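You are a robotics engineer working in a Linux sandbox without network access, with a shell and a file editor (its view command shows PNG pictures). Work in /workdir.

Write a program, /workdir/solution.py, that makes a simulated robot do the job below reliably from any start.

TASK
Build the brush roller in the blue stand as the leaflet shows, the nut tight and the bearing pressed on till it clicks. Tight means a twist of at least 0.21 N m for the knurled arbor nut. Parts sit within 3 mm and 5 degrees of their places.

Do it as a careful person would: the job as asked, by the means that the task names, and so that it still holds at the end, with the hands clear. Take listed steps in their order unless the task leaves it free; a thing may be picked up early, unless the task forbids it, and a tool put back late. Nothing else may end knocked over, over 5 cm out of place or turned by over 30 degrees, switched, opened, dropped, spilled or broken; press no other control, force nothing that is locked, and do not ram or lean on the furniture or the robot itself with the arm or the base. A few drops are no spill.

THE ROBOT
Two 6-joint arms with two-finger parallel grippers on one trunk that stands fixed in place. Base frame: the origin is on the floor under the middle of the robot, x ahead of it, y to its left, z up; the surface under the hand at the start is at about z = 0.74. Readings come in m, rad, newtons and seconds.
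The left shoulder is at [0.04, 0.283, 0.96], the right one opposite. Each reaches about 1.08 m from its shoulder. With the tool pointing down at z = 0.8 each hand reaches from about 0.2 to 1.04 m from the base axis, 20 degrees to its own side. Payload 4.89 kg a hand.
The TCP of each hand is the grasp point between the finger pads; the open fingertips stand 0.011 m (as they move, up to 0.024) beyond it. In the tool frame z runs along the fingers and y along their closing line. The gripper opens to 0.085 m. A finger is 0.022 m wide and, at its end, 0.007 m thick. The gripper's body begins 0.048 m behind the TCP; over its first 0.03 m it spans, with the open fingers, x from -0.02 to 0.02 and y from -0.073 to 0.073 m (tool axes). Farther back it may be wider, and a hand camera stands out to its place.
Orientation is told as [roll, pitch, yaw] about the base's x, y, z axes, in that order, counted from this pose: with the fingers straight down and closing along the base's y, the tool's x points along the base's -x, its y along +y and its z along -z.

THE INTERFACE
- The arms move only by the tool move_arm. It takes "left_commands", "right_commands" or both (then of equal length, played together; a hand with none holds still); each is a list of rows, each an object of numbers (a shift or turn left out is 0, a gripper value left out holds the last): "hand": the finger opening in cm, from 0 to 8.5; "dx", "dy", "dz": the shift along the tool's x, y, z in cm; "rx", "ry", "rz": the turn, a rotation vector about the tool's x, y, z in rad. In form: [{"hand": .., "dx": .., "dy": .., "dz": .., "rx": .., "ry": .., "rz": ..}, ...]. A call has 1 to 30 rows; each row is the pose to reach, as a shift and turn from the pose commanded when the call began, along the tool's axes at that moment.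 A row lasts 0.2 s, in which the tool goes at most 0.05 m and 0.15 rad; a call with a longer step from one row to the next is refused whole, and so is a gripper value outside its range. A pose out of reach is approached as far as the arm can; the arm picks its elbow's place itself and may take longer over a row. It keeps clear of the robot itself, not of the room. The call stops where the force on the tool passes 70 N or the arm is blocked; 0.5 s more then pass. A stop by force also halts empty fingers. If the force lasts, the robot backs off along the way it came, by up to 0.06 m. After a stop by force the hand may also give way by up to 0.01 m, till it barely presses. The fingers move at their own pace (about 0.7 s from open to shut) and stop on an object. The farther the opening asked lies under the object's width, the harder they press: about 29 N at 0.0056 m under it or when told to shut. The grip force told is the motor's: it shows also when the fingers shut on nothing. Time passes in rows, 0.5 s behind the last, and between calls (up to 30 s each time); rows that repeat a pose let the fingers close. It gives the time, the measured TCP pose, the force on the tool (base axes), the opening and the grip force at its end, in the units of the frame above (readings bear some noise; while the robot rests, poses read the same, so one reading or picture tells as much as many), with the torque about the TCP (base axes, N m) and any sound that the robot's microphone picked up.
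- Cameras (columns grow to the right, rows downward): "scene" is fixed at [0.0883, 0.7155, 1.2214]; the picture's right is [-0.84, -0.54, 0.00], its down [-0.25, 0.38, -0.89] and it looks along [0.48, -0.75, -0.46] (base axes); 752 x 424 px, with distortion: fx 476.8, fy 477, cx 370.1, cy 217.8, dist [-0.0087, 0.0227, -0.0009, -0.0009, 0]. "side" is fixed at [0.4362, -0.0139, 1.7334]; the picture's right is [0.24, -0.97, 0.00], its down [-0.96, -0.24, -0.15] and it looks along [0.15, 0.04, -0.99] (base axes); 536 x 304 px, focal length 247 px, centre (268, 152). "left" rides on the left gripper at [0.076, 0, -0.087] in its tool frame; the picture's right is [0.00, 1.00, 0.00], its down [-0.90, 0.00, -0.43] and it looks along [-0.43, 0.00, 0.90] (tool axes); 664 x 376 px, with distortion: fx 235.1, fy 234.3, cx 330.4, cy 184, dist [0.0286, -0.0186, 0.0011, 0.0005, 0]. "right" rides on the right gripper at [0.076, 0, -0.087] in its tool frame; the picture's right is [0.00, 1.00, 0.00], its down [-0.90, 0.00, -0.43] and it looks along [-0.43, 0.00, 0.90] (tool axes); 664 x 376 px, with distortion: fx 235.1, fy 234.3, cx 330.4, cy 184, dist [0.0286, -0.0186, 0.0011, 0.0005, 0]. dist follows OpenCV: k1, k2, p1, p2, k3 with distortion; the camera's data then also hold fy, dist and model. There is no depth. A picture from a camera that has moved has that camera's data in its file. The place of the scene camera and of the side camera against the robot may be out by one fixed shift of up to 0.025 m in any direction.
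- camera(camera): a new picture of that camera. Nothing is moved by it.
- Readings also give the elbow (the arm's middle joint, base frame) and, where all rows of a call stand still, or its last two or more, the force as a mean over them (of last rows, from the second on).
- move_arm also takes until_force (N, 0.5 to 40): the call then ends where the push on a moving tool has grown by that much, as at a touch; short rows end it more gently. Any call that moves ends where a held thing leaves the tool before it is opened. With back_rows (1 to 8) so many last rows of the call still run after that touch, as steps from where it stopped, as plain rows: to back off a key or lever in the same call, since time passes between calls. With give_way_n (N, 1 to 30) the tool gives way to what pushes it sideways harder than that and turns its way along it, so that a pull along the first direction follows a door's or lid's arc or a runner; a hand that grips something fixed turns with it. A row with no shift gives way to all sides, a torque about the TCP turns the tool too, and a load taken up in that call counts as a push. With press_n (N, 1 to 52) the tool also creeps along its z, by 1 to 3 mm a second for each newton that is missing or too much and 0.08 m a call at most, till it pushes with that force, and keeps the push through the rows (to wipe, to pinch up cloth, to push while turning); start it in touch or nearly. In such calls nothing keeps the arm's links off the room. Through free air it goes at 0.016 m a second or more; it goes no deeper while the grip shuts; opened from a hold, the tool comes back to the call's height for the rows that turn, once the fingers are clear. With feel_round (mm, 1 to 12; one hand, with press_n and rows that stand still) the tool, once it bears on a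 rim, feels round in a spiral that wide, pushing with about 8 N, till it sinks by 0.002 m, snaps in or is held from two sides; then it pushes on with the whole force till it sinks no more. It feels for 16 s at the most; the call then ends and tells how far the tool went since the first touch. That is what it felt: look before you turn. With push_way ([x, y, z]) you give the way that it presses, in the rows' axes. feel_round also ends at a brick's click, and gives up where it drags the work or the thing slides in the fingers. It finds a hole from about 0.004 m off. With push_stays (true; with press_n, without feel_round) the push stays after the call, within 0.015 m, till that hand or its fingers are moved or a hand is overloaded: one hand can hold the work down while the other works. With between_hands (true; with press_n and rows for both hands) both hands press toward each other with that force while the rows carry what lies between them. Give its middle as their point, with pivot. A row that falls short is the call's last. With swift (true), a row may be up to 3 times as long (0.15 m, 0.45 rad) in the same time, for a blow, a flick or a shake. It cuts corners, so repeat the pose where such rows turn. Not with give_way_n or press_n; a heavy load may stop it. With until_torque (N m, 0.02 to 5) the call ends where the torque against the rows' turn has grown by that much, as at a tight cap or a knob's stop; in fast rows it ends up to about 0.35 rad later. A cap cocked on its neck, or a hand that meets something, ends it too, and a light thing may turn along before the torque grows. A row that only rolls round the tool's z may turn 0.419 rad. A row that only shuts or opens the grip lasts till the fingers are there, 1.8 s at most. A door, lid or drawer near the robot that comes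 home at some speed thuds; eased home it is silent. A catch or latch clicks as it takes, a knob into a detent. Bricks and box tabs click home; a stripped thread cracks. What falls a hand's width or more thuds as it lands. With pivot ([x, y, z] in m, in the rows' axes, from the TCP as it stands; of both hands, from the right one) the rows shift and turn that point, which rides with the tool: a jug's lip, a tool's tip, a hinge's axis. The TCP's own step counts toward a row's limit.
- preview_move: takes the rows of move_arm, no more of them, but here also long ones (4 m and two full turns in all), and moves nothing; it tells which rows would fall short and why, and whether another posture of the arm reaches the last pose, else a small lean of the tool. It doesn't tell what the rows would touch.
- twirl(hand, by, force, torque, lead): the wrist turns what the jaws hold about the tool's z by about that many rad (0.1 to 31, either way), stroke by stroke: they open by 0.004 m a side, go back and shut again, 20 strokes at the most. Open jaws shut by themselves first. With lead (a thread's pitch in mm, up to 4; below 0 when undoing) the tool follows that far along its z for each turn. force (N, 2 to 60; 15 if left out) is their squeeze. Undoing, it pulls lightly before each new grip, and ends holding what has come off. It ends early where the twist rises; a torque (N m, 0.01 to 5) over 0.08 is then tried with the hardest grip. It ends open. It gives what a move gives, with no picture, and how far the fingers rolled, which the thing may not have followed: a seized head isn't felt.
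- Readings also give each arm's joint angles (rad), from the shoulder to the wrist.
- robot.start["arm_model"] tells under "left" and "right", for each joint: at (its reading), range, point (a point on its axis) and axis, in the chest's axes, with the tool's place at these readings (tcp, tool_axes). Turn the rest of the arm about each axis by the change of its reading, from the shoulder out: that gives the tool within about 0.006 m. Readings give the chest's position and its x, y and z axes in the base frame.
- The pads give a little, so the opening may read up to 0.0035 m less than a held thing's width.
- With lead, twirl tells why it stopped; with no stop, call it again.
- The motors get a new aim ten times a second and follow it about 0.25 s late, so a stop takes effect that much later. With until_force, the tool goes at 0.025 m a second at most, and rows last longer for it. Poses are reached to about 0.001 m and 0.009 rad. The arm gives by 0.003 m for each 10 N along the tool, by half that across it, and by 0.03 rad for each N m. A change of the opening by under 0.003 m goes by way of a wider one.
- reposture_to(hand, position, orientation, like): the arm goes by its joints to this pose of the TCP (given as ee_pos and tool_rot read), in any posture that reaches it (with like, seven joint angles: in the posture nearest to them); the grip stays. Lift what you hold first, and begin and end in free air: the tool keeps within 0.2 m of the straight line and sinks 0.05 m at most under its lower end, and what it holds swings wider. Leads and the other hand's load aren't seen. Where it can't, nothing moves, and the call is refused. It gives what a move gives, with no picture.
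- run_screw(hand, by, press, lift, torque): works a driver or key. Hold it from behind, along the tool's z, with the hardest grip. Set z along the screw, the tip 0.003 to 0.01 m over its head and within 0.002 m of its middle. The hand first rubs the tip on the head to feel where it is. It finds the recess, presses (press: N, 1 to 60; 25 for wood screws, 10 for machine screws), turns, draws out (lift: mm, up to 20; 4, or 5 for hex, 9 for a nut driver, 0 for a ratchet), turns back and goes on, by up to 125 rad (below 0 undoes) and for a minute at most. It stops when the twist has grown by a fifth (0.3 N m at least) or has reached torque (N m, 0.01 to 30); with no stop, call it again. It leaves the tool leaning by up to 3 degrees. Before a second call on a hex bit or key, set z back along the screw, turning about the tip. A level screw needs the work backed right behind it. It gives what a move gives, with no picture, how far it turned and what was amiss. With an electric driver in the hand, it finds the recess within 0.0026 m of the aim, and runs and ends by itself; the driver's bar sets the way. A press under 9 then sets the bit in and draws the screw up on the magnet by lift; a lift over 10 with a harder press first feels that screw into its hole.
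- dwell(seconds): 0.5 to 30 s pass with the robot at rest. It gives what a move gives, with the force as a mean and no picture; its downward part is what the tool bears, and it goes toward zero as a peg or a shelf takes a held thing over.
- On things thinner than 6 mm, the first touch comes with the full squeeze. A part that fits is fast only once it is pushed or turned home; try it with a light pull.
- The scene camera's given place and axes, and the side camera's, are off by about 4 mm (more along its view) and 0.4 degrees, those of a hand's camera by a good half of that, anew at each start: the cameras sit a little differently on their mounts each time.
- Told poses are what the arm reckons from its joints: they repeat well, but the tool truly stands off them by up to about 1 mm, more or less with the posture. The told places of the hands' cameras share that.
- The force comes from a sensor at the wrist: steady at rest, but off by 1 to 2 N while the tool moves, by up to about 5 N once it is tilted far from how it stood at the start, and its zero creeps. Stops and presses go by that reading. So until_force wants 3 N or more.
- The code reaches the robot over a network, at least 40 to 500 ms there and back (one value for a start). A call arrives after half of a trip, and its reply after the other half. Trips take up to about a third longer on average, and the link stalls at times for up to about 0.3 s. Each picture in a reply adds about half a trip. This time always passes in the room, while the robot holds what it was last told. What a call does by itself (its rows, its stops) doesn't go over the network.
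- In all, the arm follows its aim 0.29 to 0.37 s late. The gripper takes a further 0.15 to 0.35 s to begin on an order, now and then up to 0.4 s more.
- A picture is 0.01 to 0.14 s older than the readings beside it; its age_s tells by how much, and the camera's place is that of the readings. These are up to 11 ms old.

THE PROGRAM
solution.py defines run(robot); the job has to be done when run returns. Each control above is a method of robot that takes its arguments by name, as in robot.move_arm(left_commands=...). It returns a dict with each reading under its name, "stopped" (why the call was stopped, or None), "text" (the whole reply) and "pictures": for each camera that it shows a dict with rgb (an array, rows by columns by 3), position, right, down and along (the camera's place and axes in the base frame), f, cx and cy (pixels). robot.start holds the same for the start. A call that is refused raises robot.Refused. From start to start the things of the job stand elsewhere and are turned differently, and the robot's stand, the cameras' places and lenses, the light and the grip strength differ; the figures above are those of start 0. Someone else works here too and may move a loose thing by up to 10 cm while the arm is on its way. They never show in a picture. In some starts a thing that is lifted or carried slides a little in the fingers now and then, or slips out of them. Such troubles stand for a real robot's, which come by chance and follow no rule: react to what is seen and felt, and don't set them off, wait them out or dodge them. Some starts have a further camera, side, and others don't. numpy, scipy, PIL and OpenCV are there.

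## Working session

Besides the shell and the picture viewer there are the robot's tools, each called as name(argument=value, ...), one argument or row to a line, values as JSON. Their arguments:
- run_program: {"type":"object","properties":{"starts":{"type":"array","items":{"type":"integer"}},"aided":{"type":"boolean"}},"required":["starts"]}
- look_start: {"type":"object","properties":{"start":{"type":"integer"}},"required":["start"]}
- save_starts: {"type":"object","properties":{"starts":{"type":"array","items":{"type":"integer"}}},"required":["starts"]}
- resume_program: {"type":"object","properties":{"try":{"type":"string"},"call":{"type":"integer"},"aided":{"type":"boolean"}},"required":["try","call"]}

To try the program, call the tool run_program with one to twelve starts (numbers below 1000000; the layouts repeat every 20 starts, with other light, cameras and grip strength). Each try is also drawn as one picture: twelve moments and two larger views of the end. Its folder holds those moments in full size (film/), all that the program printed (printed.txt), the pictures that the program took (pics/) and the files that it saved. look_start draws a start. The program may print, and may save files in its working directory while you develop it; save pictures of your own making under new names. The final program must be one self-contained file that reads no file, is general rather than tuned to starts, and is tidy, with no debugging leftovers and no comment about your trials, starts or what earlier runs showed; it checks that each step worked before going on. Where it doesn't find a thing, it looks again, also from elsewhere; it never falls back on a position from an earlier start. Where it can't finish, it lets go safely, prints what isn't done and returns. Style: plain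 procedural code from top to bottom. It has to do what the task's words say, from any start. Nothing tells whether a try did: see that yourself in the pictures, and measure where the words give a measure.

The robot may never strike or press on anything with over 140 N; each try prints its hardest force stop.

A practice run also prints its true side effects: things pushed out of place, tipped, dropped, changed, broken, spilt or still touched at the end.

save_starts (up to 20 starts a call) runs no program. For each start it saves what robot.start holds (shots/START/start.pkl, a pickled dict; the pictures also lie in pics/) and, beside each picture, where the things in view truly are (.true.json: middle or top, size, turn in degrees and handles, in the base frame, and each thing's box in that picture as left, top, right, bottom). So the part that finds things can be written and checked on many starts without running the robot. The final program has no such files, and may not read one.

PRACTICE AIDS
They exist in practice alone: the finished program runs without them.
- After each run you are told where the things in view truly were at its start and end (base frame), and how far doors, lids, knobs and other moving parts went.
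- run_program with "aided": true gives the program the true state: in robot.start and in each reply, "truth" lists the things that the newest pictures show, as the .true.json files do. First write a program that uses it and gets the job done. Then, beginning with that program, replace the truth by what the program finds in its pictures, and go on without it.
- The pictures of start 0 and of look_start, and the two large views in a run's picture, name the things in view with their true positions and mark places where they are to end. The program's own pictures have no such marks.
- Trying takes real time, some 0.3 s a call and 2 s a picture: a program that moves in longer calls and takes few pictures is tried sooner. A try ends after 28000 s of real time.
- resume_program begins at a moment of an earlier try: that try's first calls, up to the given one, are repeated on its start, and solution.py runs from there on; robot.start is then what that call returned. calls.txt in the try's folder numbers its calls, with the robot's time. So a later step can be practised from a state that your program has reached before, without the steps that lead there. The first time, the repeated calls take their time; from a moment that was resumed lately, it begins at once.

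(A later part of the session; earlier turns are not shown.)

```bash
cd /workdir && ls -la dev runs | head -80 && wc -l dev/main.py && sed -n 1,420p dev/main.py
```

```text
dev:
total 348
drwxr-xr-x 3 agent agent  4096 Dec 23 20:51 .
drwxr-xr-x 7 agent agent  4096 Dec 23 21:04 ..
drwxr-xr-x 2 agent agent  4096 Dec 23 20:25 __pycache__
-rw-r--r-- 1 agent agent  2737 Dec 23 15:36 base.py
-rw-r--r-- 1 agent agent   911 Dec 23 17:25 data.py
-rw-r--r-- 1 agent agent  3355 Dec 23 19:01 debug.py
-rw-r--r-- 1 agent agent  1010 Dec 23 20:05 drops.py
-rw-r--r-- 1 agent agent  1786 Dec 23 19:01 exp_drop.py
-rw-r--r-- 1 agent agent  1022 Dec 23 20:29 exp_drop2.py
-rw-r--r-- 1 agent agent   976 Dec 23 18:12 exp_nut.py
-rw-r--r-- 1 agent agent  1682 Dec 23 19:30 exp_nut2.py
-rw-r--r-- 1 agent agent  2705 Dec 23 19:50 exp_rings.py
-rw-r--r-- 1 agent agent  1212 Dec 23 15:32 geo.py
-rw-r--r-- 1 agent agent 53927 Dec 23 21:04 main.py
-rwxr-xr-x 1 agent agent   287 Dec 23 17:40 mk.sh
-rw-r--r-- 1 agent agent   706 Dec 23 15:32 mont.py
-rw-r--r-- 1 agent agent   191 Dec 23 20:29 more.py
-rw-r--r-- 1 agent agent  1429 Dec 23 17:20 mounts.pkl
-rw-r--r-- 1 agent agent  1648 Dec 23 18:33 runlog.py
-rw-r--r-- 1 agent agent   857 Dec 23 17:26 show.py
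-rw-r--r-- 1 agent agent   817 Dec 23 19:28 summ.py
-rw-r--r-- 1 agent agent   605 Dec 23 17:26 t_arb.py
-rw-r--r-- 1 agent agent  2221 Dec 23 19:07 t_arbor.py
-rw-r--r-- 1 agent agent  3161 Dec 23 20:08 t_arbor2.py
-rw-r--r-- 1 agent agent   613 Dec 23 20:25 t_arbor3.py
-rw-r--r-- 1 agent agent  1628 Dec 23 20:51 t_arbor4.py
-rw-r--r-- 1 agent agent  2509 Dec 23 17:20 t_cal.py
-rw-r--r-- 1 agent agent   768 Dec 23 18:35 t_close.py
-rw-r--r-- 1 agent agent   876 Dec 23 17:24 t_crops.py
-rw-r--r-- 1 agent agent  2248 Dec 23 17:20 t_dims.py
-rw-r--r-- 1 agent agent  1294 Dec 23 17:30 t_find.py
-rw-r--r-- 1 agent agent  1407 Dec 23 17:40 t_find2.py
-rw-r--r-- 1 agent agent  1005 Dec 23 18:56 t_hand.py
-rw-r--r-- 1 agent agent  3532 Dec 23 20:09 t_odd.py
-rw-r--r-- 1 agent agent   512 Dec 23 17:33 t_reach.py
-rw-r--r-- 1 agent agent  1251 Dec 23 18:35 t_seat.py
-rw-r--r-- 1 agent agent  1101 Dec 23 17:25 t_stats.py
-rw-r--r-- 1 agent agent  5866 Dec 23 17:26 v0.py
-rw-r--r-- 1 agent agent 11469 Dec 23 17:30 v1.py
-rw-r--r-- 1 agent agent 40266 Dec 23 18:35 v2.py
-rw-r--r-- 1 agent agent 41419 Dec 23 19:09 v3.py
-rw-r--r-- 1 agent agent 41624 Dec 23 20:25 v3b.py

runs:
total 356
drwxr-xr-x 89 agent agent 4096 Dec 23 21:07 .
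drwxr-xr-x  7 agent agent 4096 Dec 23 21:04 ..
drwxr-xr-x  3 agent agent 4096 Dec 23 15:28 002_start1
drwxr-xr-x  4 agent agent 4096 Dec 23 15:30 003_start6
drwxr-xr-x  4 agent agent 4096 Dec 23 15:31 004_start6
drwxr-xr-x  4 agent agent 4096 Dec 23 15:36 005_start6
drwxr-xr-x  4 agent agent 4096 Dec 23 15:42 006_start6
drwxr-xr-x  4 agent agent 4096 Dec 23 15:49 007_start6
drwxr-xr-x  4 agent agent 4096 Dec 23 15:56 008_start6
drwxr-xr-x  4 agent agent 4096 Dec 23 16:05 009_start6
drwxr-xr-x  4 agent agent 4096 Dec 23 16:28 010_start6
drwxr-xr-x  4 agent agent 4096 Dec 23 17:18 012_start13
drwxr-xr-x  4 agent agent 4096 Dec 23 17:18 012_start22
drwxr-xr-x  4 agent agent 4096 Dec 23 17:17 012_start32
drwxr-xr-x  4 agent agent 4096 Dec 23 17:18 012_start39
drwxr-xr-x  4 agent agent 4096 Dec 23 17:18 012_start7
drwxr-xr-x  4 agent agent 4096 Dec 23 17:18 012_start9
drwxr-xr-x  4 agent agent 4096 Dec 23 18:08 013_start6
drwxr-xr-x  4 agent agent 4096 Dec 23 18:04 013_start7
drwxr-xr-x  4 agent agent 4096 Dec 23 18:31 014_start6
drwxr-xr-x  4 agent agent 4096 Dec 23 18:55 015_start40
drwxr-xr-x  4 agent agent 4096 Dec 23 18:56 015_start41
drwxr-xr-x  4 agent agent 4096 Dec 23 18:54 015_start42
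drwxr-xr-x  4 agent agent 4096 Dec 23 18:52 015_start43
drwxr-xr-x  4 agent agent 4096 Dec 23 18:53 015_start44
drwxr-xr-x  4 agent agent 4096 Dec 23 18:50 015_start45
drwxr-xr-x  4 agent agent 4096 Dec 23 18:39 015_start48
drwxr-xr-x  4 agent agent 4096 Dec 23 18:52 015_start50
drwxr-xr-x  4 agent agent 4096 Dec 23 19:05 016_start60
drwxr-xr-x  4 agent agent 4096 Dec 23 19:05 016_start61
drwxr-xr-x  4 agent agent 4096 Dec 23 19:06 016_start62
drwxr-xr-x  4 agent agent 4096 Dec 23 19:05 016_start63
drwxr-xr-x  4 agent agent 4096 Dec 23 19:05 016_start64
1157 dev/main.py
"""Builds the brush roller: arbor into the stand, rings on in the leaflet's order, nut tight, bearing clicked on.

Things are found with the hand cameras: by their colour against the wooden table first, then by fitting their edges.
Lengths are in m. A ring's place is the middle of its top face, the arbor's the middle of its foot.
"""
import re

import cv2
import numpy as np
from scipy.optimize import least_squares
from scipy.spatial.transform import Rotation

ORDER = ('flange', 'steel brush', 'spacer', 'brass brush', 'spacer', 'nylon brush', 'flange', 'nut', 'bearing')

# Sizes, the radii of the circles seen on top, and the colours of face and rim against the wood (see TINT).
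BRUSH = dict(radius=0.0275, height=0.021, circles=(0.016, 0.0085), wall=False)
PARTS = {
    'flange': dict(radius=0.021, height=0.0107, circles=(0.0207, 0.0088), wall=True,
                   face=(-0.8, -0.19, -0.43), rim=(-0.8, -0.14, -0.33)),
    'spacer': dict(radius=0.014, height=0.0107, circles=(0.0137, 0.0085), wall=True,
                   face=(0.22, -0.18, -0.4), rim=(-0.18, -0.01, -0.03)),
    'steel brush': dict(BRUSH, face=(-0.2, -0.55, -1.15), rim=(-0.15, -0.26, -0.6)),
    'brass brush': dict(BRUSH, face=(0.02, 0.01, 1.0), rim=(-0.76, 0.11, 1.33)),
    'nylon brush': dict(BRUSH, face=(-0.4, 0.95, 0.2), rim=(-0.85, 0.8, 0.16)),
    'nut': dict(radius=0.0165, height=0.014, circles=(0.0163, 0.0087), wall=True,
                face=(-0.1, -0.03, 0.06), rim=(-0.35, 0.03, 0.13)),
    'bearing': dict(radius=0.016, height=0.010, circles=(0.0158, 0.0135, 0.009, 0.0062), wall=False,
                    face=(0.05, 0.21, 0.03), rim=(-0.2, -0.01, -0.07)),
}
# The stand's plate, block and socket: half length, half width, height.
PLATE, BLOCK, SOCKET = (0.0498, 0.060, 0.0125), (0.0262, 0.0262, 0.050), (0.0079, 0.0079, 0.050)
# Heights on the arbor over its foot.
SQUARE, COLLAR, GRIP, THREAD, SHOULDER, ARBOR = 0.032, 0.040, 0.147, 0.158, 0.164, 0.182
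SHAFT, STUB, LEAD = 0.016, 0.012, 0.002
HOLDER = 0.008
TIGHT = 0.21

TABLE = 0.74
FOOT = TABLE + BLOCK[2] - SQUARE
TRAVEL = FOOT + ARBOR + 0.045
HIGH = 1.08
PALM = 0.046
UP = np.array([0.0, 0.0, 1.0])
LEVEL = np.eye(3)
DOWN = np.diag([-1.0, 1.0, -1.0])
CELL = 0.002
MAP = np.stack(np.meshgrid(np.arange(0.15, 1.15, CELL), np.arange(-0.75, 0.75, CELL), [0.0], indexing='ij'), -1)[:, :, 0]
# Log RGB to brightness, redness and yellowness.
TINT = np.array([[1 / 3, 1 / 3, 1 / 3], [1, -1, 0], [0.5, 0.5, -1]], np.float32)
# Where the hands look from, round by round: x, y, z and forward tilt.
LOOKOUTS = (
    ((0.50, -0.22, 1.06, 0.0), (0.74, -0.20, 1.06, 0.2), (0.50, 0.28, 1.06, 0.0), (0.74, 0.28, 1.06, 0.2)),
    ((0.62, -0.38, 1.0, 0.0), (0.76, -0.05, 1.0, 0.2), (0.52, -0.03, 1.0, 0.0),
     (0.52, 0.15, 1.0, 0.0), (0.78, 0.15, 1.0, 0.2), (0.66, 0.44, 1.0, 0.0)),
    ((0.36, -0.25, 1.02, 0.0), (0.80, -0.35, 1.02, 0.3), (0.64, -0.12, 1.02, 0.0),
     (0.64, 0.10, 1.02, 0.0), (0.80, 0.40, 1.02, 0.3), (0.36, 0.25, 1.02, 0.0)),
)


# ---------------------------------------------------------------- pictures

def turned(roll=0.0, pitch=0.0, yaw=0.0):
    return Rotation.from_euler('xyz', [roll, pitch, yaw]).as_matrix()


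def at_height(place, z):
    return np.array([place[0], place[1], z])


def apart(a, b):
    return np.hypot(a[0] - b[0], a[1] - b[1])


def distance_to(place):
    return np.hypot(MAP[..., 0] - place[0], MAP[..., 1] - place[1])


def against_wood(rgb):
    """Each pixel's tint less that of the bare table round it, which takes out the light and the colour cast."""
    tint = np.log(rgb + 4) @ TINT.T
    woody = (np.abs(tint[..., 1] - 0.23) < 0.15) & (np.abs(tint[..., 2] - 0.5) < 0.25)
    woody[int(0.55 * len(rgb)):] = False
    usual = np.median(tint[woody] if woody.any() else tint[0], 0)
    weight = (np.abs(tint - usual) < [0.7, 0.07, 0.13]).all(-1).astype(np.float32)[..., None] + 1e-4
    nearby = cv2.GaussianBlur(weight * np.where(weight > 1, tint, usual), (0, 0), 22)
    return tint - nearby / cv2.GaussianBlur(weight, (0, 0), 22)[..., None]


def remount(view, mount):
    """The view with its camera shifted and turned on its mount."""
    axes = Rotation.from_rotvec(mount[3:]).as_matrix() @ view['told axes']
    return dict(view, axes=axes, eye=view['told eye'] + mount[:3] @ view['told axes'])


def make_view(picture, mount):
    rgb = cv2.GaussianBlur(picture['rgb'].astype(np.float32), (0, 0), 0.6)
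    view = {'tint': against_wood(rgb),
            'across': cv2.Scharr(rgb, cv2.CV_32F, 1, 0) / 32,
            'downward': cv2.Scharr(rgb, cv2.CV_32F, 0, 1) / 32,
            'told eye': np.array(picture['position'], float),
            'told axes': np.array([picture['right'], picture['down'], picture['along']], float),
            'focal': np.array([picture['f'], picture.get('fy', picture['f'])]),
            'centre': np.array([picture['cx'], picture['cy']]) - 1.0,
            'dist': picture.get('dist', np.zeros(5))}
    return remount(view, mount)


def project(view, points):
    local = (points - view['eye']) @ view['axes'].T
    depth = np.maximum(local[..., 2], 1e-3)
    x, y = local[..., 0] / depth, local[..., 1] / depth
    k1, k2, p1, p2, k3 = view['dist']
    r2 = np.minimum(x * x + y * y, 3.0)
    gain = 1 + r2 * (k1 + r2 * (k2 + r2 * k3))
    bent = np.stack([x * gain + 2 * p1 * x * y + p2 * (r2 + 2 * x * x),
                     y * gain + 2 * p2 * x * y + p1 * (r2 + 2 * y * y)], -1)
    return bent * view['focal'] + view['centre']


def sample(image, pixels):
    flat = np.clip(pixels, -9, 9999).reshape(-1, 2).astype(np.float32)
    padded = np.pad(flat, ((0, -len(flat) % 1024), (0, 0))).reshape(-1, 1024, 2)
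    values = cv2.remap(image, padded, None, cv2.INTER_LINEAR)
    return values.reshape(-1, 3)[:len(flat)].reshape(*pixels.shape[:-1], 3)


def in_sight(view, points):
    """Whether points show in the part of the picture that the fingers leave free, and not too slantwise."""
    height, width = view['tint'].shape[:2]
    share = project(view, points) / [width, height]
    steep = np.linalg.norm((points - view['eye'])[..., :2], axis=-1) < 1.3 * (view['eye'][2] - points[..., 2])
    return steep & (np.abs(share - [0.5, 0.28]) < [0.495, 0.275]).all(-1)


# ---------------------------------------------------------------- fitting edges

def arc(radius, z, middle=0.0, span=2 * np.pi, pieces=12):
    angle = middle + span * ((np.arange(pieces)[:, None] + np.linspace(0, 1, 5)) / pieces - 0.5)
    return np.stack([radius * np.cos(angle), radius * np.sin(angle), np.full_like(angle, z)], -1)


def straight(a, b, pieces):
    share = (np.arange(pieces)[:, None] + np.linspace(0, 1, 5)) / pieces
    return np.array(a) + share[..., None] * (np.array(b) - np.array(a))


def stand_outline(eye):
    lines = []
    for (x, y, top), pieces in ((PLATE, 8), (BLOCK, 5), (SOCKET, 2)):
        corners = np.array([[x, y], [-x, y], [-x, -y], [x, -y]])
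        for a, b in zip(corners, np.roll(corners, 1, 0)):
            z = 0.0 if top == PLATE[2] and (eye[:2] - (a + b) / 2) @ (a + b) > 0 else top
            side = straight([*(a + 0.05 * (b - a)), z], [*(b + 0.05 * (a - b)), z], pieces)
            sight = side[:, 2, None] + np.linspace(0, 1, 80)[:, None] * (eye - side[:, 2, None])
            hidden = (np.abs(sight) < np.add(BLOCK, 0.004)).all(-1).any(-1)
            lines.append(side[~hidden | (top == BLOCK[2])])
    return lines


def outline(kind, eye):
    """Short pieces of a thing's edges as they show from the eye, all in the thing's own axes."""
    facing = np.arctan2(eye[1], eye[0])
    if kind == 'stand':
        lines = stand_outline(eye)
    elif kind == 'tip':
        lines = [arc(0.0047, ARBOR, facing, pieces=8), arc(0.006, ARBOR - 0.0013, facing, 4.4, 6)]
    elif kind == 'arbor':
        lines = [arc(0.0138, COLLAR, facing, 4.4, 8), arc(0.0073, SHOULDER - 0.001, facing, 2.6, 4),
                 arc(0.0047, ARBOR, facing, pieces=8)]
        for side in turned(yaw=facing)[:, 1] * [[1], [-1]]:
            lines.append(straight(0.0078 * side + 0.05 * UP, 0.0078 * side + 0.13 * UP, 6))
            lines.append(straight(0.006 * side + 0.168 * UP, 0.006 * side + 0.18 * UP, 2))
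    else:
        part = PARTS[kind]
        near, far = (0.0, 0.0004 - part['height']) if eye[2] > 0 else (-part['height'], -0.0004)
        lines = [arc(radius, near, facing) for radius in part['circles']]
        if part['wall'] and np.hypot(eye[0], eye[1]) > 2 * part['radius']:
            lines.append(arc(part['circles'][0], far, facing, 2.0, 4))
    return np.concatenate(lines)


def edge_pixels(view, lines):
    pixels = project(view, lines)
    step = np.diff(pixels, axis=-2)
    normal = step[..., ::-1] * [1, -1] / (np.linalg.norm(step, axis=-1, keepdims=True) + 1e-9)
    return (pixels[..., 1:, :] + pixels[..., :-1, :]) / 2, normal


def contrast(view, middle, normal):
    change = sample(view['across'], middle) * normal[..., :1] + sample(view['downward'], middle) * normal[..., 1:]
    return np.linalg.norm(change.mean(-2), axis=-1)


def fit(views, kind, place, frame, shift, turn=(0, 0, 0), step=0.001, rounds=3):
    """Searches shifts and turns along the frame's axes, ever finer, for the pose with the sharpest edges."""
    outlines = [outline(kind, frame.T @ (view['eye'] - place)) for view in views]
    reach, best = np.array([*shift, *turn], float), np.zeros(6)
    steps = step * np.repeat([1.0, 8 if kind == 'arbor' else 25 if kind == 'stand' else 60], 3)
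    for _ in range(rounds):
        spans = [np.arange(-round(far / each), round(far / each) + 1) * each for far, each in zip(reach, steps)]
        trials = best + np.stack(np.meshgrid(*spans, indexing='ij'), -1).reshape(-1, 6)
        places, frames = place + trials[:, :3] @ frame.T, frame @ Rotation.from_rotvec(trials[:, 3:]).as_matrix()
        sharpness = np.zeros(len(trials))
        for view, lines in zip(views, outlines):
            for some in np.array_split(np.arange(len(trials)), len(trials) // 1000 + 1):
                points = lines.reshape(-1, 3) @ frames[some].transpose(0, 2, 1) + places[some, None]
                sharpness[some] += np.sqrt(contrast(view, *edge_pixels(view, points.reshape(-1, *lines.shape)))).mean(-1)
        k = sharpness.argmax()
        best, reach, steps = trials[k], steps * (reach > 0), steps / 3
    return places[k], frames[k], sharpness[k] / len(views)


def fit_mount(views, place, frame):
    """How the camera truly sits on its mount, and where the stand is, from views of the stand from two sides."""
    poses = [fit([view], 'stand', place, frame, (0.009, 0.009, 0), (0, 0, 0.025), rounds=2)[:2] for view in views]
    guess = np.array([0, 0, 0, 0, 0, 0, place[0], place[1], np.arctan2(frame[1, 0], frame[0, 0])])

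    def misses(guess, edges):
        all_misses = [0.6 * guess[:6] / np.repeat([0.002, 0.004], 3)]
        for view, points, found, normals in edges:
            points = at_height(guess[6:], TABLE) + points @ turned(yaw=guess[8]).T
            miss = ((project(remount(view, guess[:6]), points) - found) * normals).sum(1)
            all_misses.append(miss / (1 + (miss / 0.5) ** 2) ** 0.25)
        return np.concatenate(all_misses)

    for reach in (3.0, 2.0, 2.0, 1.5):
        edges, shifts = [], np.linspace(-reach, reach, 41)
        for view, (place, frame) in zip(views, poses):
            view = remount(view, guess[:6])
            lines = outline('stand', frame.T @ (view['eye'] - place))
            middle, normal = edge_pixels(view, place + lines @ frame.T)
            strength = contrast(view, middle + shifts[:, None, None, None] * normal, normal)
            best = strength.argmax(0)
            good = (best > 0) & (best < len(shifts) - 1) & (strength.max(0) > 1.5)
            found = middle.mean(1) + shifts[best, None] * normal.mean(1)
            edges.append((view, lines[good, 2], found[good], normal.mean(1)[good]))
        result = least_squares(misses, guess, x_scale=0.001, args=(edges,))
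        guess = result.x
        poses = [(at_height(guess[6:], TABLE), turned(yaw=guess[8]))] * len(views)
    return guess[:6], poses[0], np.median(np.abs(result.fun))


# ---------------------------------------------------------------- finding things

def overhead(view, height):
    """The picture laid on the map at this height over the table, and which of the map it covers."""
    points = MAP + (TABLE + height) * UP
    return sample(view['tint'], project(view, points)), in_sight(view, points)


def share_of_views(views, height, test):
    maps = [overhead(view, height) for view in views]
    return sum(1.0 * (test(tint) & seen) for tint, seen in maps) / np.maximum(sum(1 * seen for _, seen in maps), 1)


def is_wood(tint):
    return (np.abs(tint - [-0.1, 0, 0]) < [0.5, 0.1, 0.2]).all(-1)


def is_blue(tint):
    return (tint[..., 1] < -0.55) & (tint[..., 2] < -0.8)


def is_grey(tint):
    return (np.abs(tint[..., 1:] - [-0.2, -0.42]) < [0.16, 0.28]).all(-1)


def is_steel(tint):
    return (tint[..., 1] > -0.45) & (tint[..., 2] < -0.17)


def is_backdrop(tint):
    return is_wood(tint) | is_blue(tint)


def ring_mean(image, inner, outer):
    reach = np.arange(-int(outer / CELL), int(outer / CELL) + 1) * CELL
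    radius = np.hypot(reach, reach[:, None])
    kernel = ((radius >= inner) & (radius <= outer)).astype(np.float32)
    return cv2.filter2D(image.astype(np.float32), -1, kernel / kernel.sum())


def peaks(score, least, count):
    """The best cells of a map, well apart."""
    score, cells = score.copy(), []
    while len(cells) < count and score.max() > least:
        cells.append(np.unravel_index(score.argmax(), score.shape))
        score[distance_to(MAP[cells[-1]]) < 0.025] = least
    return cells


def colour_miss(tint, kind, zone):
    expected = np.array(PARTS[kind][zone])
    slack = np.array([0.28, 0.05, 0.1]) + [0.1, 0.2, 0.2] * np.abs(expected)
    return (((tint - expected) / slack) ** 2).sum(-1) * (0.4 if kind == 'bearing' else 1)


def tints_round(view, place, radius, middle=0.0, span=2 * np.pi):
    """The tints along an arc; near the camera over a wider band, so that they blur as they do from afar."""
    band = 0.0042 * np.sqrt(max(0, 1 - (np.linalg.norm(view['eye'] - place) / 0.25) ** 2))
    points = [arc(radius + off, 0.0, middle, span).reshape(-1, 3) for off in np.linspace(-band, band, 7)]
    return sample(view['tint'], project(view, place + np.array(points))).mean(0)


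def unlikeness(view, kind, place, sharpness):
    """How little the picture at this place looks like such a part: under 5 it passes for one."""
    bore, face, rim = (tints_round(view, place, radius) for radius in (0.003, 0.0115, 0.0185))
    colours = colour_miss(face, kind, 'face').mean() + 0.5 * colour_miss(rim.mean(0), kind, 'rim')
    too_light = max(0, bore[:, 0].mean() + (1.0 if kind == 'nut' else 0.3))
    return colours + 15 * too_light + 5 * max(0, 4 - sharpness)


def find_parts(view):
    found = []
    for kind, part in PARTS.items():
        tint, seen = overhead(view, part['height'])
        crowded = 15 * np.maximum(0, 0.45 - ring_mean(is_wood(tint), 0.034, 0.042))
        miss = ring_mean(np.minimum(colour_miss(tint, kind, 'face'), 20), 0.010, 0.013) + crowded
        miss += 6 * np.maximum(ring_mean(tint[..., 0], 0, 0.005) + 1.3, 0) + 99 * (ring_mean(seen, 0, 0.02) < 0.99)
        for cell in peaks(-miss, -8, 6):
            place = at_height(MAP[cell], TABLE + part['height'])
            place, _, sharpness = fit([view], kind, place, LEVEL, (0.004, 0.004, 0), rounds=2)
            found.append(dict(kind=kind, place=place, miss=unlikeness(view, kind, place, sharpness) + crowded[cell]))
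    kept = []
    for part in sorted(found, key=lambda part: part['miss']):
        if part['miss'] < 5 and all(apart(part['place'], other['place']) > 0.025 for other in kept):
            kept.append(part)
    return kept


def steepest(views, place):
    """The view that shows this place best, or None."""
    showing = [view for view in views if in_sight(view, place + arc(0.025, 0.0)).all()]
    return min(showing, key=lambda view: apart(view['eye'], place), default=None)


def find_stand(views):
    blue, wood = share_of_views(views, PLATE[2], is_blue), share_of_views(views, PLATE[2], is_wood)
    score = np.minimum(ring_mean(blue, 0.036, 0.05), 0.7) + ring_mean(wood, 0.085, 0.1) - ring_mean(wood, 0, 0.055)
    for cell in peaks(score, 1.0, 2):
        place = at_height(MAP[cell], TABLE)
        view = steepest(views, place)
        if view:
            place, frame, _ = fit([view], 'stand', place, LEVEL, (0.016, 0.016, 0), (0, 0, np.pi / 2), 0.002, 1)
            place, frame, sharpness = fit([view], 'stand', place, frame, (0.003, 0.003, 0), (0, 0, 0.05), rounds=2)
            if sharpness > 2.7:
                return place, frame
    return None


def find_holders(views):
    """Places that look like the arbor's grey holder, the likeliest first."""
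    grey, wood = share_of_views(views, HOLDER, is_grey), share_of_views(views, HOLDER, is_wood)
    score = ring_mean(grey, 0, 0.026) + ring_mean(wood, 0.04, 0.05) - ring_mean(wood, 0.021, 0.025)
    return [at_height(MAP[cell], TABLE + HOLDER) for cell in peaks(score, 1.1, 3)]


def find_lying_arbor(views, area):
    """The middle of the arbor and its heading from foot to top if it lies in this area of the map, else None."""
    # Its shape from above, zone by zone: weight, from and to along it, from and to beside it.
    zones = ((1.0, 0.0, ARBOR, 0.0, 0.005), (-1.0, 0.0, ARBOR, 0.015, 0.021), (0.3, SQUARE, COLLAR, 0.008, 0.014),
             (-0.15, 0.012, 0.027, 0.01, 0.014), (-0.15, 0.045, 0.06, 0.01, 0.014),
             (-0.1, -0.014, -0.002, 0.0, 0.008), (-0.1, ARBOR + 0.002, ARBOR + 0.014, 0.0, 0.008))
    covered = (1 - share_of_views(views, 0.012, is_backdrop)).astype(np.float32)
    grid = np.stack(np.meshgrid(*[np.arange(-55, 56) * CELL] * 2, indexing='ij'), -1)
    found, best = None, 0.7
    for heading in np.arange(0, 2 * np.pi, 0.04):
        along, beside = (grid @ turned(yaw=heading)[:2, :2] + [ARBOR / 2, 0]).transpose(2, 0, 1)
        kernel = np.zeros(along.shape, np.float32)
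        for weight, start, end, inner, outer in zones:
            zone = (along >= start) & (along <= end) & (np.abs(beside) >= inner) & (np.abs(beside) <= outer)
            kernel += weight * zone / zone.sum()
        score = cv2.filter2D(covered, -1, kernel, borderType=cv2.BORDER_REPLICATE) * area
        for cell in peaks(score, best, 1):
            found, best = (at_height(MAP[cell], TABLE + 0.011), heading), score[cell]
    return found


def find_standing_arbor(views, near):
    """The foot of the arbor and no heading if it stands about here, on the table or on anything low, else None."""
    lifts, scores = np.arange(0, BLOCK[2] + 0.001, 0.005), []
    for lift in lifts:
        # The polished shaft mirrors the table; only the tip, the thread and the collar show as steel.
        score = 0
        for z, inner, outer in ((ARBOR, 0.0, 0.004), (GRIP, 0.0, 0.005), (COLLAR, 0.009, 0.013)):
            steel = share_of_views(views, lift + z, is_steel)
            score += (ring_mean(steel, inner, outer) - 0.5 * ring_mean(steel, 0.017, 0.022)) / 3
        scores.append(score * (distance_to(near) < 0.15))
    score, lift = np.max(scores, 0), lifts[np.argmax(scores, 0)]
    for cell in peaks(score, 0.65, 3):
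        place = at_height(MAP[cell], TABLE + lift[cell])
        showing = [view for view in views if in_sight(view, place + 0.1 * UP)]
        if len(showing) > 1:
            place, _, sharpness = fit(showing, 'arbor', place, LEVEL, (0.004, 0.004, 0.012), step=0.002)
            if sharpness * score[cell] > 2.2:
                return place, None
    return None


def face_miss(views, kind, place, frame):
    """How far the colour of a ring in this pose is from that of its kind. A slanted face may be lighter or darker."""
    part, misses = PARTS[kind], []
    for view in views:
        eye = frame.T @ (view['eye'] - place)
        if abs(eye[2]) > 0.5 * np.linalg.norm(eye):
            face = place + arc(0.0112, 0.0 if eye[2] > 0 else -part['height']) @ frame.T
            tints = part['face'] + (sample(view['tint'], project(view, face)) - part['face']) * [0.4, 1, 1]
            misses.append(np.minimum(colour_miss(tints, kind, 'face'), 20).mean())
    return np.mean(misses or [8])


def find_askew(views, kind, spot):
    """The middle and the axis of a ring that lies about here in any way, or None."""
    half, poses = PARTS[kind]['height'] / 2, []
    for tilt, count, step in ((0.0, 1, 0.0), (0.4, 6, np.pi / 3), (0.8, 10, np.pi / 5), (np.pi / 2, 8, np.pi / 8)):
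        for frame in (turned(pitch=tilt, yaw=k * step) for k in range(count)):
            place = at_height(spot, TABLE + 0.017) + half * frame[:, 2]
            poses.append(fit(views, kind, place, frame, (0.012, 0.012, 0.012), step=0.002, rounds=1))
    found, best = None, 3.3
    for place, frame, _ in sorted(poses, key=lambda pose: -pose[2])[:4]:
```

```bash
cd /workdir && sed -n 420,800p dev/main.py
```

```text
    for place, frame, _ in sorted(poses, key=lambda pose: -pose[2])[:4]:
        place, frame, sharpness = fit(views, kind, place, frame, (0.002, 0.002, 0.002), (0.24, 0.24, 0), 0.002, 2)
        likeness = sharpness - 0.1 * face_miss(views, kind, place, frame)
        if likeness > best:
            found, best = (place - half * frame[:, 2], frame[:, 2]), likeness
    return found


# ---------------------------------------------------------------- moving

def reading(arm, name):
    return np.array(arm['reply'][arm['name'] + '_' + name])


def measured_pose(arm):
    return reading(arm, 'ee_pos'), turned(*reading(arm, 'tool_rot')) @ DOWN


def yaw_of(frame):
    return np.arctan2(-frame[0, 1], frame[1, 1])


def wrist(arm):
    """How far the hand is yawed from the middle of its wrist's range."""
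    return arm['side'] * reading(arm, 'joint angles')[-1]


def finger_reach(opening):
    """How far the fingertips stand beyond the TCP: the fingers swing on links."""
    return np.sqrt(0.0573 ** 2 - (opening / 2 - 0.0055) ** 2) - 0.0327


def send(arm, steps, place, frame, opening=None, **guard):
    """Plays rows and keeps track of the commanded pose. Returns whether the call was stopped."""
    rows = [dict(zip(('dx', 'dy', 'dz', 'rx', 'ry', 'rz'), map(float, step * np.repeat([100, 1], 3)))) for step in steps]
    if opening is not None:
        rows = [dict(row, hand=100 * float(opening)) for row in rows]
    arm['reply'] = arm['robot'].move_arm(**{arm['name'] + '_commands': rows}, **guard)
    stopped = bool(arm['reply']['stopped'])
    arm['clicked'] |= bool(re.search(r'heard.*(snap|click)', arm['reply']['text']))
    true_place, true_frame = measured_pose(arm)
    trust = 1.0 if stopped or 'press_n' in guard or np.linalg.norm(true_place - place) > 0.004 else 0.3
    arm['place'] = place + trust * (true_place - place)
    arm['frame'] = frame @ Rotation.from_rotvec(trust * Rotation.from_matrix(frame.T @ true_frame).as_rotvec()).as_matrix()
    return stopped


def move(arm, place, frame=None, opening=None, step=0.045, hold=1, **guard):
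    frame = arm['frame'] if frame is None else frame
    shift, turn = arm['frame'].T @ (place - arm['place']), Rotation.from_matrix(arm['frame'].T @ frame).as_rotvec()
    count = int(max(np.linalg.norm(shift) / step, np.linalg.norm(turn) / 0.14)) + 1
    if count + hold > 30:
        halfway = (arm['place'] + place) / 2, arm['frame'] @ Rotation.from_rotvec(turn / 2).as_matrix()
        return move(arm, *halfway, opening, step, 0, **guard) or move(arm, place, frame, opening, step, hold, **guard)
    shares = np.minimum(np.arange(1, count + hold + 1) / count, 1)
    return send(arm, shares[:, None] * np.concatenate([shift, turn]), place, frame, opening, **guard)


def roll(arm, angle, sink=0.0, step=0.4, hold=0, **guard):
    """Turns the hand about its own axis, clockwise from above, and sinks along it."""
    count = int(abs(angle) / step) + 1
    shares = np.minimum(np.arange(1, count + hold + 1) / count, 1)
    place, frame = arm['place'] + sink * arm['frame'][:, 2], arm['frame'] @ turned(yaw=angle)
    return send(arm, shares[:, None] * np.array([0, 0, sink, 0, 0, angle]), place, frame, **guard)


def turn_to(arm, yaw):
    goal = (yaw - yaw_of(arm['frame']) + wrist(arm) + np.pi) % (2 * np.pi) - np.pi
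    for _ in range(5):
        if abs(wrist(arm) - goal) < 0.15:
            return
        roll(arm, np.clip(wrist(arm) - goal, -3, 3))
    raise RuntimeError('the wrist is blocked')


def set_fingers(arm, opening):
    send(arm, np.zeros((2, 6)), arm['place'], arm['frame'], opening)


def holds(arm, width):
    return abs(reading(arm, 'gripper_width') - width) < 0.003


def look(arm):
    return make_view(arm['robot'].camera(camera=arm['name'])['pictures'][arm['name']], arm['mount'])


def within_reach(arm, place):
    """The place, drawn in toward the arm's base if the upright hand can't get that far."""
    reach = np.hypot(np.sqrt(0.817 ** 2 - (place[2] - 0.718) ** 2) + 0.1, 0.133) - 0.018
    base = np.array([0.06, 0.42 * arm['side'], place[2]])
    return base + (place - base) * min(1, reach / apart(place, base))


def rise(arm):
    if arm['place'][2] < TRAVEL - 0.005:
        move(arm, within_reach(arm, at_height(arm['place'], TRAVEL)), step=0.035, hold=0)


def travel(arm, place, z=TRAVEL, opening=None, pitch=0.0, step=0.045):
    """Goes over everything on the table to above this place, the hand unturned."""
    rise(arm)
    turn_to(arm, 0.0)
    arm['parked'] = False
    move(arm, within_reach(arm, at_height(place, z)), turned(pitch=pitch) @ DOWN, opening, step)


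def park(arm):
    if not arm['parked']:
        travel(arm, (0.45, 0.45 * arm['side']), 1.06)
        arm['parked'] = True


def arm_for(job, place):
    """The arm to work at this place; the other gets out of its way."""
    arm, other = sorted(job['arms'], key=lambda arm: 0.02 * arm['parked'] - arm['side'] * place[1])
    park(other)
    return arm


def beside_known(job, margin):
    """The map without the stand's block, the holder, the known parts and this much round them."""
    known = [(part['place'], PARTS[part['kind']]['radius']) for part in job['parts']]
    known += [(job['stand'][0], 0.031), (job['holder'], 0.025)]
    return np.all([distance_to(place) > radius + margin for place, radius in known], 0)


def unknown_ground(job):
    """The part of the map where neither the table nor a thing of the job has been seen."""
    return ~job['bare'] & beside_known(job, 0.01) & (distance_to(job['stand'][0]) > 0.09)


def under_large_things(job):
    """The part of the map that is off the table or under large things such as the leaflet."""
    return cv2.morphologyEx(unknown_ground(job).astype(np.uint8), cv2.MORPH_OPEN, np.ones((31, 31), np.uint8)) > 0


def bare_spot(job, arm):
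    """A place on the table, at this arm's side, with nothing near it."""
    roomy = (ring_mean(job['bare'], 0, 0.07) > 0.97) & beside_known(job, 0.07)
    cost = distance_to((0.47, 0.45 * arm['side'])) + 9 * ~roomy
    return at_height(MAP[np.unravel_index(cost.argmin(), cost.shape)], TABLE)


def obstacles(job, near):
    """Level discs round this place that the hand must keep clear of: x, y, z and radius."""
    (stand, frame), holder = job['stand'], job['holder']
    arbor = at_height(stand, FOOT) if job['stack'] else holder
    things = [(*part['place'], PARTS[part['kind']]['radius']) for part in job['parts']]
    things += [(*holder, 0.034), (*(holder + SQUARE * UP), 0.017)]
    things += [(*(arbor + z * UP), 0.009) for z in np.linspace(COLLAR, ARBOR, 12)]
    if job['stack']:
        things += [(*at_height(stand, z), BRUSH['radius']) for z in np.linspace(FOOT + COLLAR, job['stack'], 10)]
    for x, y, top in (PLATE, BLOCK):
        for edge in np.linspace(-1, 1, 13):
            for point in ((edge * x, y), (edge * x, -y), (x, edge * y), (-x, edge * y)):
                things.append((*(stand + frame @ [*point, top]), 0.0))
    things = np.array(things + [(x, y, TRAVEL, 0.0) for x, y, _ in MAP[::4, ::4][under_large_things(job)[::4, ::4]]])
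    return things[np.hypot(*(things[:, :2] - near[:2]).T) < 0.25]


def clearance(things, place, frame, opening):
    """The least sideways gap between the obstacles and the hand: fingers, links, body and camera."""
    local, gap = (things[:, :3] - place) @ frame, 1.0
    boxes = ((-0.011, 0.011, opening / 2 + 0.01, 0.028), (-0.014, 0.014, opening / 2 + 0.022, -0.011),
             (-0.02, 0.02, 0.073, -0.036), (-0.04, 0.1, 0.045, -0.058))
    for x_from, x_to, half_width, tip in boxes:
        outside = np.abs(local[:, :2] - [(x_from + x_to) / 2, 0]) - [(x_to - x_from) / 2, half_width]
        gaps = np.linalg.norm(np.maximum(outside, 0), axis=1) + np.minimum(outside.max(1), 0) - things[:, 3]
        gap = min(gap, gaps[local[:, 2] < tip].min(initial=1.0))
    return gap


def clear_yaw(job, arm, place, opening, wish=0.0):
    """The yaw near the wish in which the hand gets from where it hovers down to the place with room to spare."""
    things, way = obstacles(job, place), np.linspace(arm['place'], place, 5)
    yaws = yaw_of(arm['frame']) - wrist(arm) + np.linspace(-2.9, 2.9, 59)
    gaps = np.array([min(clearance(things, spot, turned(yaw=yaw) @ DOWN, opening) for spot in way) for yaw in yaws])
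    best = (np.minimum(gaps, 0.02) - 0.002 * np.abs(yaws - wish)).argmax()
    return yaws[best], gaps[best]


def in_hand(arm, place, frame):
    """A pose in the tool's axes."""
    tool_place, tool_frame = measured_pose(arm)
    return tool_frame.T @ (place - tool_place), tool_frame.T @ frame


def from_hand(arm, held):
    tool_place, tool_frame = measured_pose(arm)
    return tool_place + tool_frame @ held[0], tool_frame @ held[1]


def bring(arm, held, place, yaw=0.0, **how):
    """Moves the held thing, upright, to the place."""
    frame = turned(yaw=yaw) @ held[1].T
    return move(arm, place - frame @ held[0], frame, **how)


def set_down(arm):
    """Sets what the hand still holds down at its home, opens and rises."""
    load = arm['load']
    if load and not holds(arm, 0.0):
        travel(arm, load['home'], step=0.025)
    if load and not holds(arm, 0.0):
        bring(arm, load['held'], at_height(load['home'], from_hand(arm, load['held'])[0][2]), hold=2)
        bring(arm, load['held'], load['home'] - 0.01 * UP, step=0.004, until_force=5)
    if load:
        set_fingers(arm, load['width'] + 0.014)
    arm['load'] = None
    rise(arm)
    set_fingers(arm, 0.085)


# ---------------------------------------------------------------- looking about

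def behind_roller(job, view, place):
    sight = np.linspace(place, view['eye'], 60)
    return ((np.hypot(*(sight - job['stand'][0])[:, :2].T) < 0.03) & (sight[:, 2] < (job['stack'] or 0) + 0.005)).any()


def on_fixture(job, view, place):
    """Whether what shows at this place is of the stand, the holder or the roller."""
    stand, frame = job['stand']
    on_plate = (np.abs(frame.T @ (place - stand))[:2] < PLATE[:2]).all()
    return on_plate or apart(place, job['holder']) < 0.038 or behind_roller(job, view, place)


def take_in(job, view):
    """Brings the list of loose parts and the map of bare table up to date, and returns the parts in the view."""
    tint, seen = overhead(view, 0.0)
    job['bare'] |= is_wood(tint) & seen
    found = [part for part in find_parts(view) if not on_fixture(job, view, part['place'])]
    job['parts'] = found + [old for old in job['parts'] if all(apart(old['place'], new['place']) > 0.025 for new in found)]
    return found


def survey(job, lookouts):
    views = []
    for x, y, z, tilt in lookouts:
        arm = arm_for(job, (x, y))
        travel(arm, (x, y), z, 0.085, -tilt)
        views.append(dict(look(arm), arm=arm))
    return views


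def round_about(place, z, spread):
    """Lookouts that show this place from four sides."""
    return [(place[0] + ahead, place[1] + aside, z, 0.0)
            for ahead, aside in ((-0.01, -spread), (0.09, -spread), (0.09, spread), (-0.01, spread))]


def confirm_arbor(job, place):
    """Looks from straight above whether the arbor stands about here, and returns its place or None."""
    arm = arm_for(job, place)
    travel(arm, place, max(TRAVEL, place[2] + ARBOR + 0.055), 0.085)
    place, _, sharpness = fit([look(arm)], 'arbor', place, LEVEL, (0.016, 0.016, 0), rounds=2)
    return place if sharpness > 2.4 else None


def calibrate(job, arm):
    """Looks at the stand from high and low and from two sides, to learn how this hand's camera sits."""
    park(next(other for other in job['arms'] if other is not arm))
    stand, frame = job['stand']
    low, views = at_height(stand, TABLE + BLOCK[2] + 0.04), []
    travel(arm, stand, opening=0.085)
    for wish in (0.0, -2.6 * arm['side']):
        rise(arm)
        yaw, gap = clear_yaw(job, arm, low, 0.085, wish)
        turn_to(arm, yaw)
        move(arm, at_height(stand, TRAVEL), turned(yaw=yaw) @ DOWN)
        views.append(look(arm))
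        if gap > 0.005:
            move(arm, low, step=0.035)
            views.append(look(arm))
    arm['mount'], job['stand'], miss = fit_mount(views, stand, frame)
    if miss > 0.6:
        raise RuntimeError('the stand does not show clearly')
    arm['stand'] = job['stand'][0]


def get_bearings(job):
    """Finds the stand and the arbor, calibrates the cameras and lists the loose parts."""
    views = []
    for lookouts in LOOKOUTS:
        views += survey(job, lookouts)
        job['stand'] = find_stand(views)
        places = [place for place in find_holders(views) if job['stand'] and apart(place, job['stand'][0]) > 0.07]
        job['holder'] = next((place for place in (confirm_arbor(job, place) for place in places) if place is not None), None)
        if job['holder'] is not None:
            break
    else:
        raise RuntimeError('the stand and the arbor were not found')
    job['bare'] = share_of_views(views, 0.0, is_wood) > 0
    for arm in sorted(job['arms'], key=lambda arm: arm['side'] * job['holder'][1]):
        calibrate(job, arm)
    for view in views:
        take_in(job, remount(view, view['arm']['mount']))


# ---------------------------------------------------------------- the arbor

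def grip_arbor(job, arm, place):
    """Grips the standing arbor and lifts it. Returns whether it is in the hand."""
    place = confirm_arbor(job, place)
    if place is None:
        return False
    move(arm, arm['place'], opening=0.045, hold=0)
    move(arm, place + (ARBOR + 0.035) * UP)
    move(arm, place + GRIP * UP, step=0.005, until_force=6)
    place, _, sharpness = fit([look(arm)], 'arbor', place, LEVEL, (0.005, 0.005, 0.006))
    if sharpness < 2.4:
        return False
    move(arm, place + GRIP * UP)
    set_fingers(arm, 0.0)
    if not holds(arm, SHAFT):
        set_fingers(arm, 0.045)
        return False
    if apart(place, job['holder']) < 0.015:
        job['holder'] = at_height(place, TABLE + HOLDER)
    arm['load'] = dict(held=in_hand(arm, place, LEVEL), home=place, width=SHAFT)
    move(arm, arm['place'] + 0.07 * UP, step=0.012)
    return holds(arm, SHAFT)


def sink_arbor(arm, held, socket):
    """Sets the foot on the socket and turns it under a light push till the square drops in. Returns whether it did."""
    rim = TABLE + BLOCK[2]
    bring(arm, held, at_height(socket, rim + 0.005), step=0.02)
    bring(arm, held, at_height(socket, rim - 0.008), step=0.002, until_force=4)
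    for yaw in np.arange(0, -1.8, -0.065):
        foot = from_hand(arm, held)[0]
        if foot[2] < rim - 0.005 or not holds(arm, SHAFT):
            break
        bring(arm, held, at_height(socket, foot[2]), yaw, hold=3, press_n=6)
    if from_hand(arm, held)[0][2] < rim - 0.005:
        move(arm, arm['place'], hold=14, press_n=8)
    return from_hand(arm, held)[0][2] < FOOT + 0.012


def seat_arbor(job, arm):
    """Carries the arbor to the stand, measures both in one picture and sinks it in. Returns whether it sits there."""
    for _ in range(3):
        held = arm['load']['held']
        for spot in (arm['place'], arm['stand'] + [0.06, 0, 0]):
            move(arm, at_height(spot, TABLE + BLOCK[2] + 0.025 + held[0][2]), DOWN, step=0.012, hold=2)
            if not holds(arm, SHAFT):
                return False
        view = look(arm)
        socket = fit([view], 'stand', arm['stand'], job['stand'][1], (0.002, 0.002, 0))[0]
        held = in_hand(arm, *fit([view], 'arbor', *from_hand(arm, held), (0.004, 0.001, 0.005), (0, 0.03, 0))[:2])
        arm['load']['held'] = held
        if sink_arbor(arm, held, socket):
            set_fingers(arm, 0.05)
            arm['load'] = None
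            travel(arm, arm['stand'])
            view, foot = look(arm), at_height(arm['stand'], FOOT)
            seated, perched = (fit([view], 'arbor', foot + lift * UP, LEVEL, (0.001, 0.001, 0))[2] for lift in (0.0, SQUARE))
            return seated > max(2.4, perched)
        if not holds(arm, SHAFT):
            break
    return False


def find_arbor(job, arm):
    """Looks for the arbor under the hand and then all over the table. Returns its place and, if it lies, its heading."""
    move(arm, within_reach(arm, at_height(arm['place'], HIGH)), step=0.035)
    lost, on_table = arm['place'], ring_mean(unknown_ground(job), 0, 0.05) < 0.1
    for lookouts in (round_about(lost, HIGH, 0.1), round_about(lost + [0.03, 0, 0], HIGH, 0.15), *LOOKOUTS):
        near = lost
        for _ in range(2):
            views = survey(job, lookouts)
            found = find_standing_arbor(views, near) or find_lying_arbor(views, on_table)
            if not found:
                break
            for view in views:
                take_in(job, view)
            near = found[0]
            lookouts = round_about(near, HIGH - 0.04, 0.06)
        if found:
            return found
```

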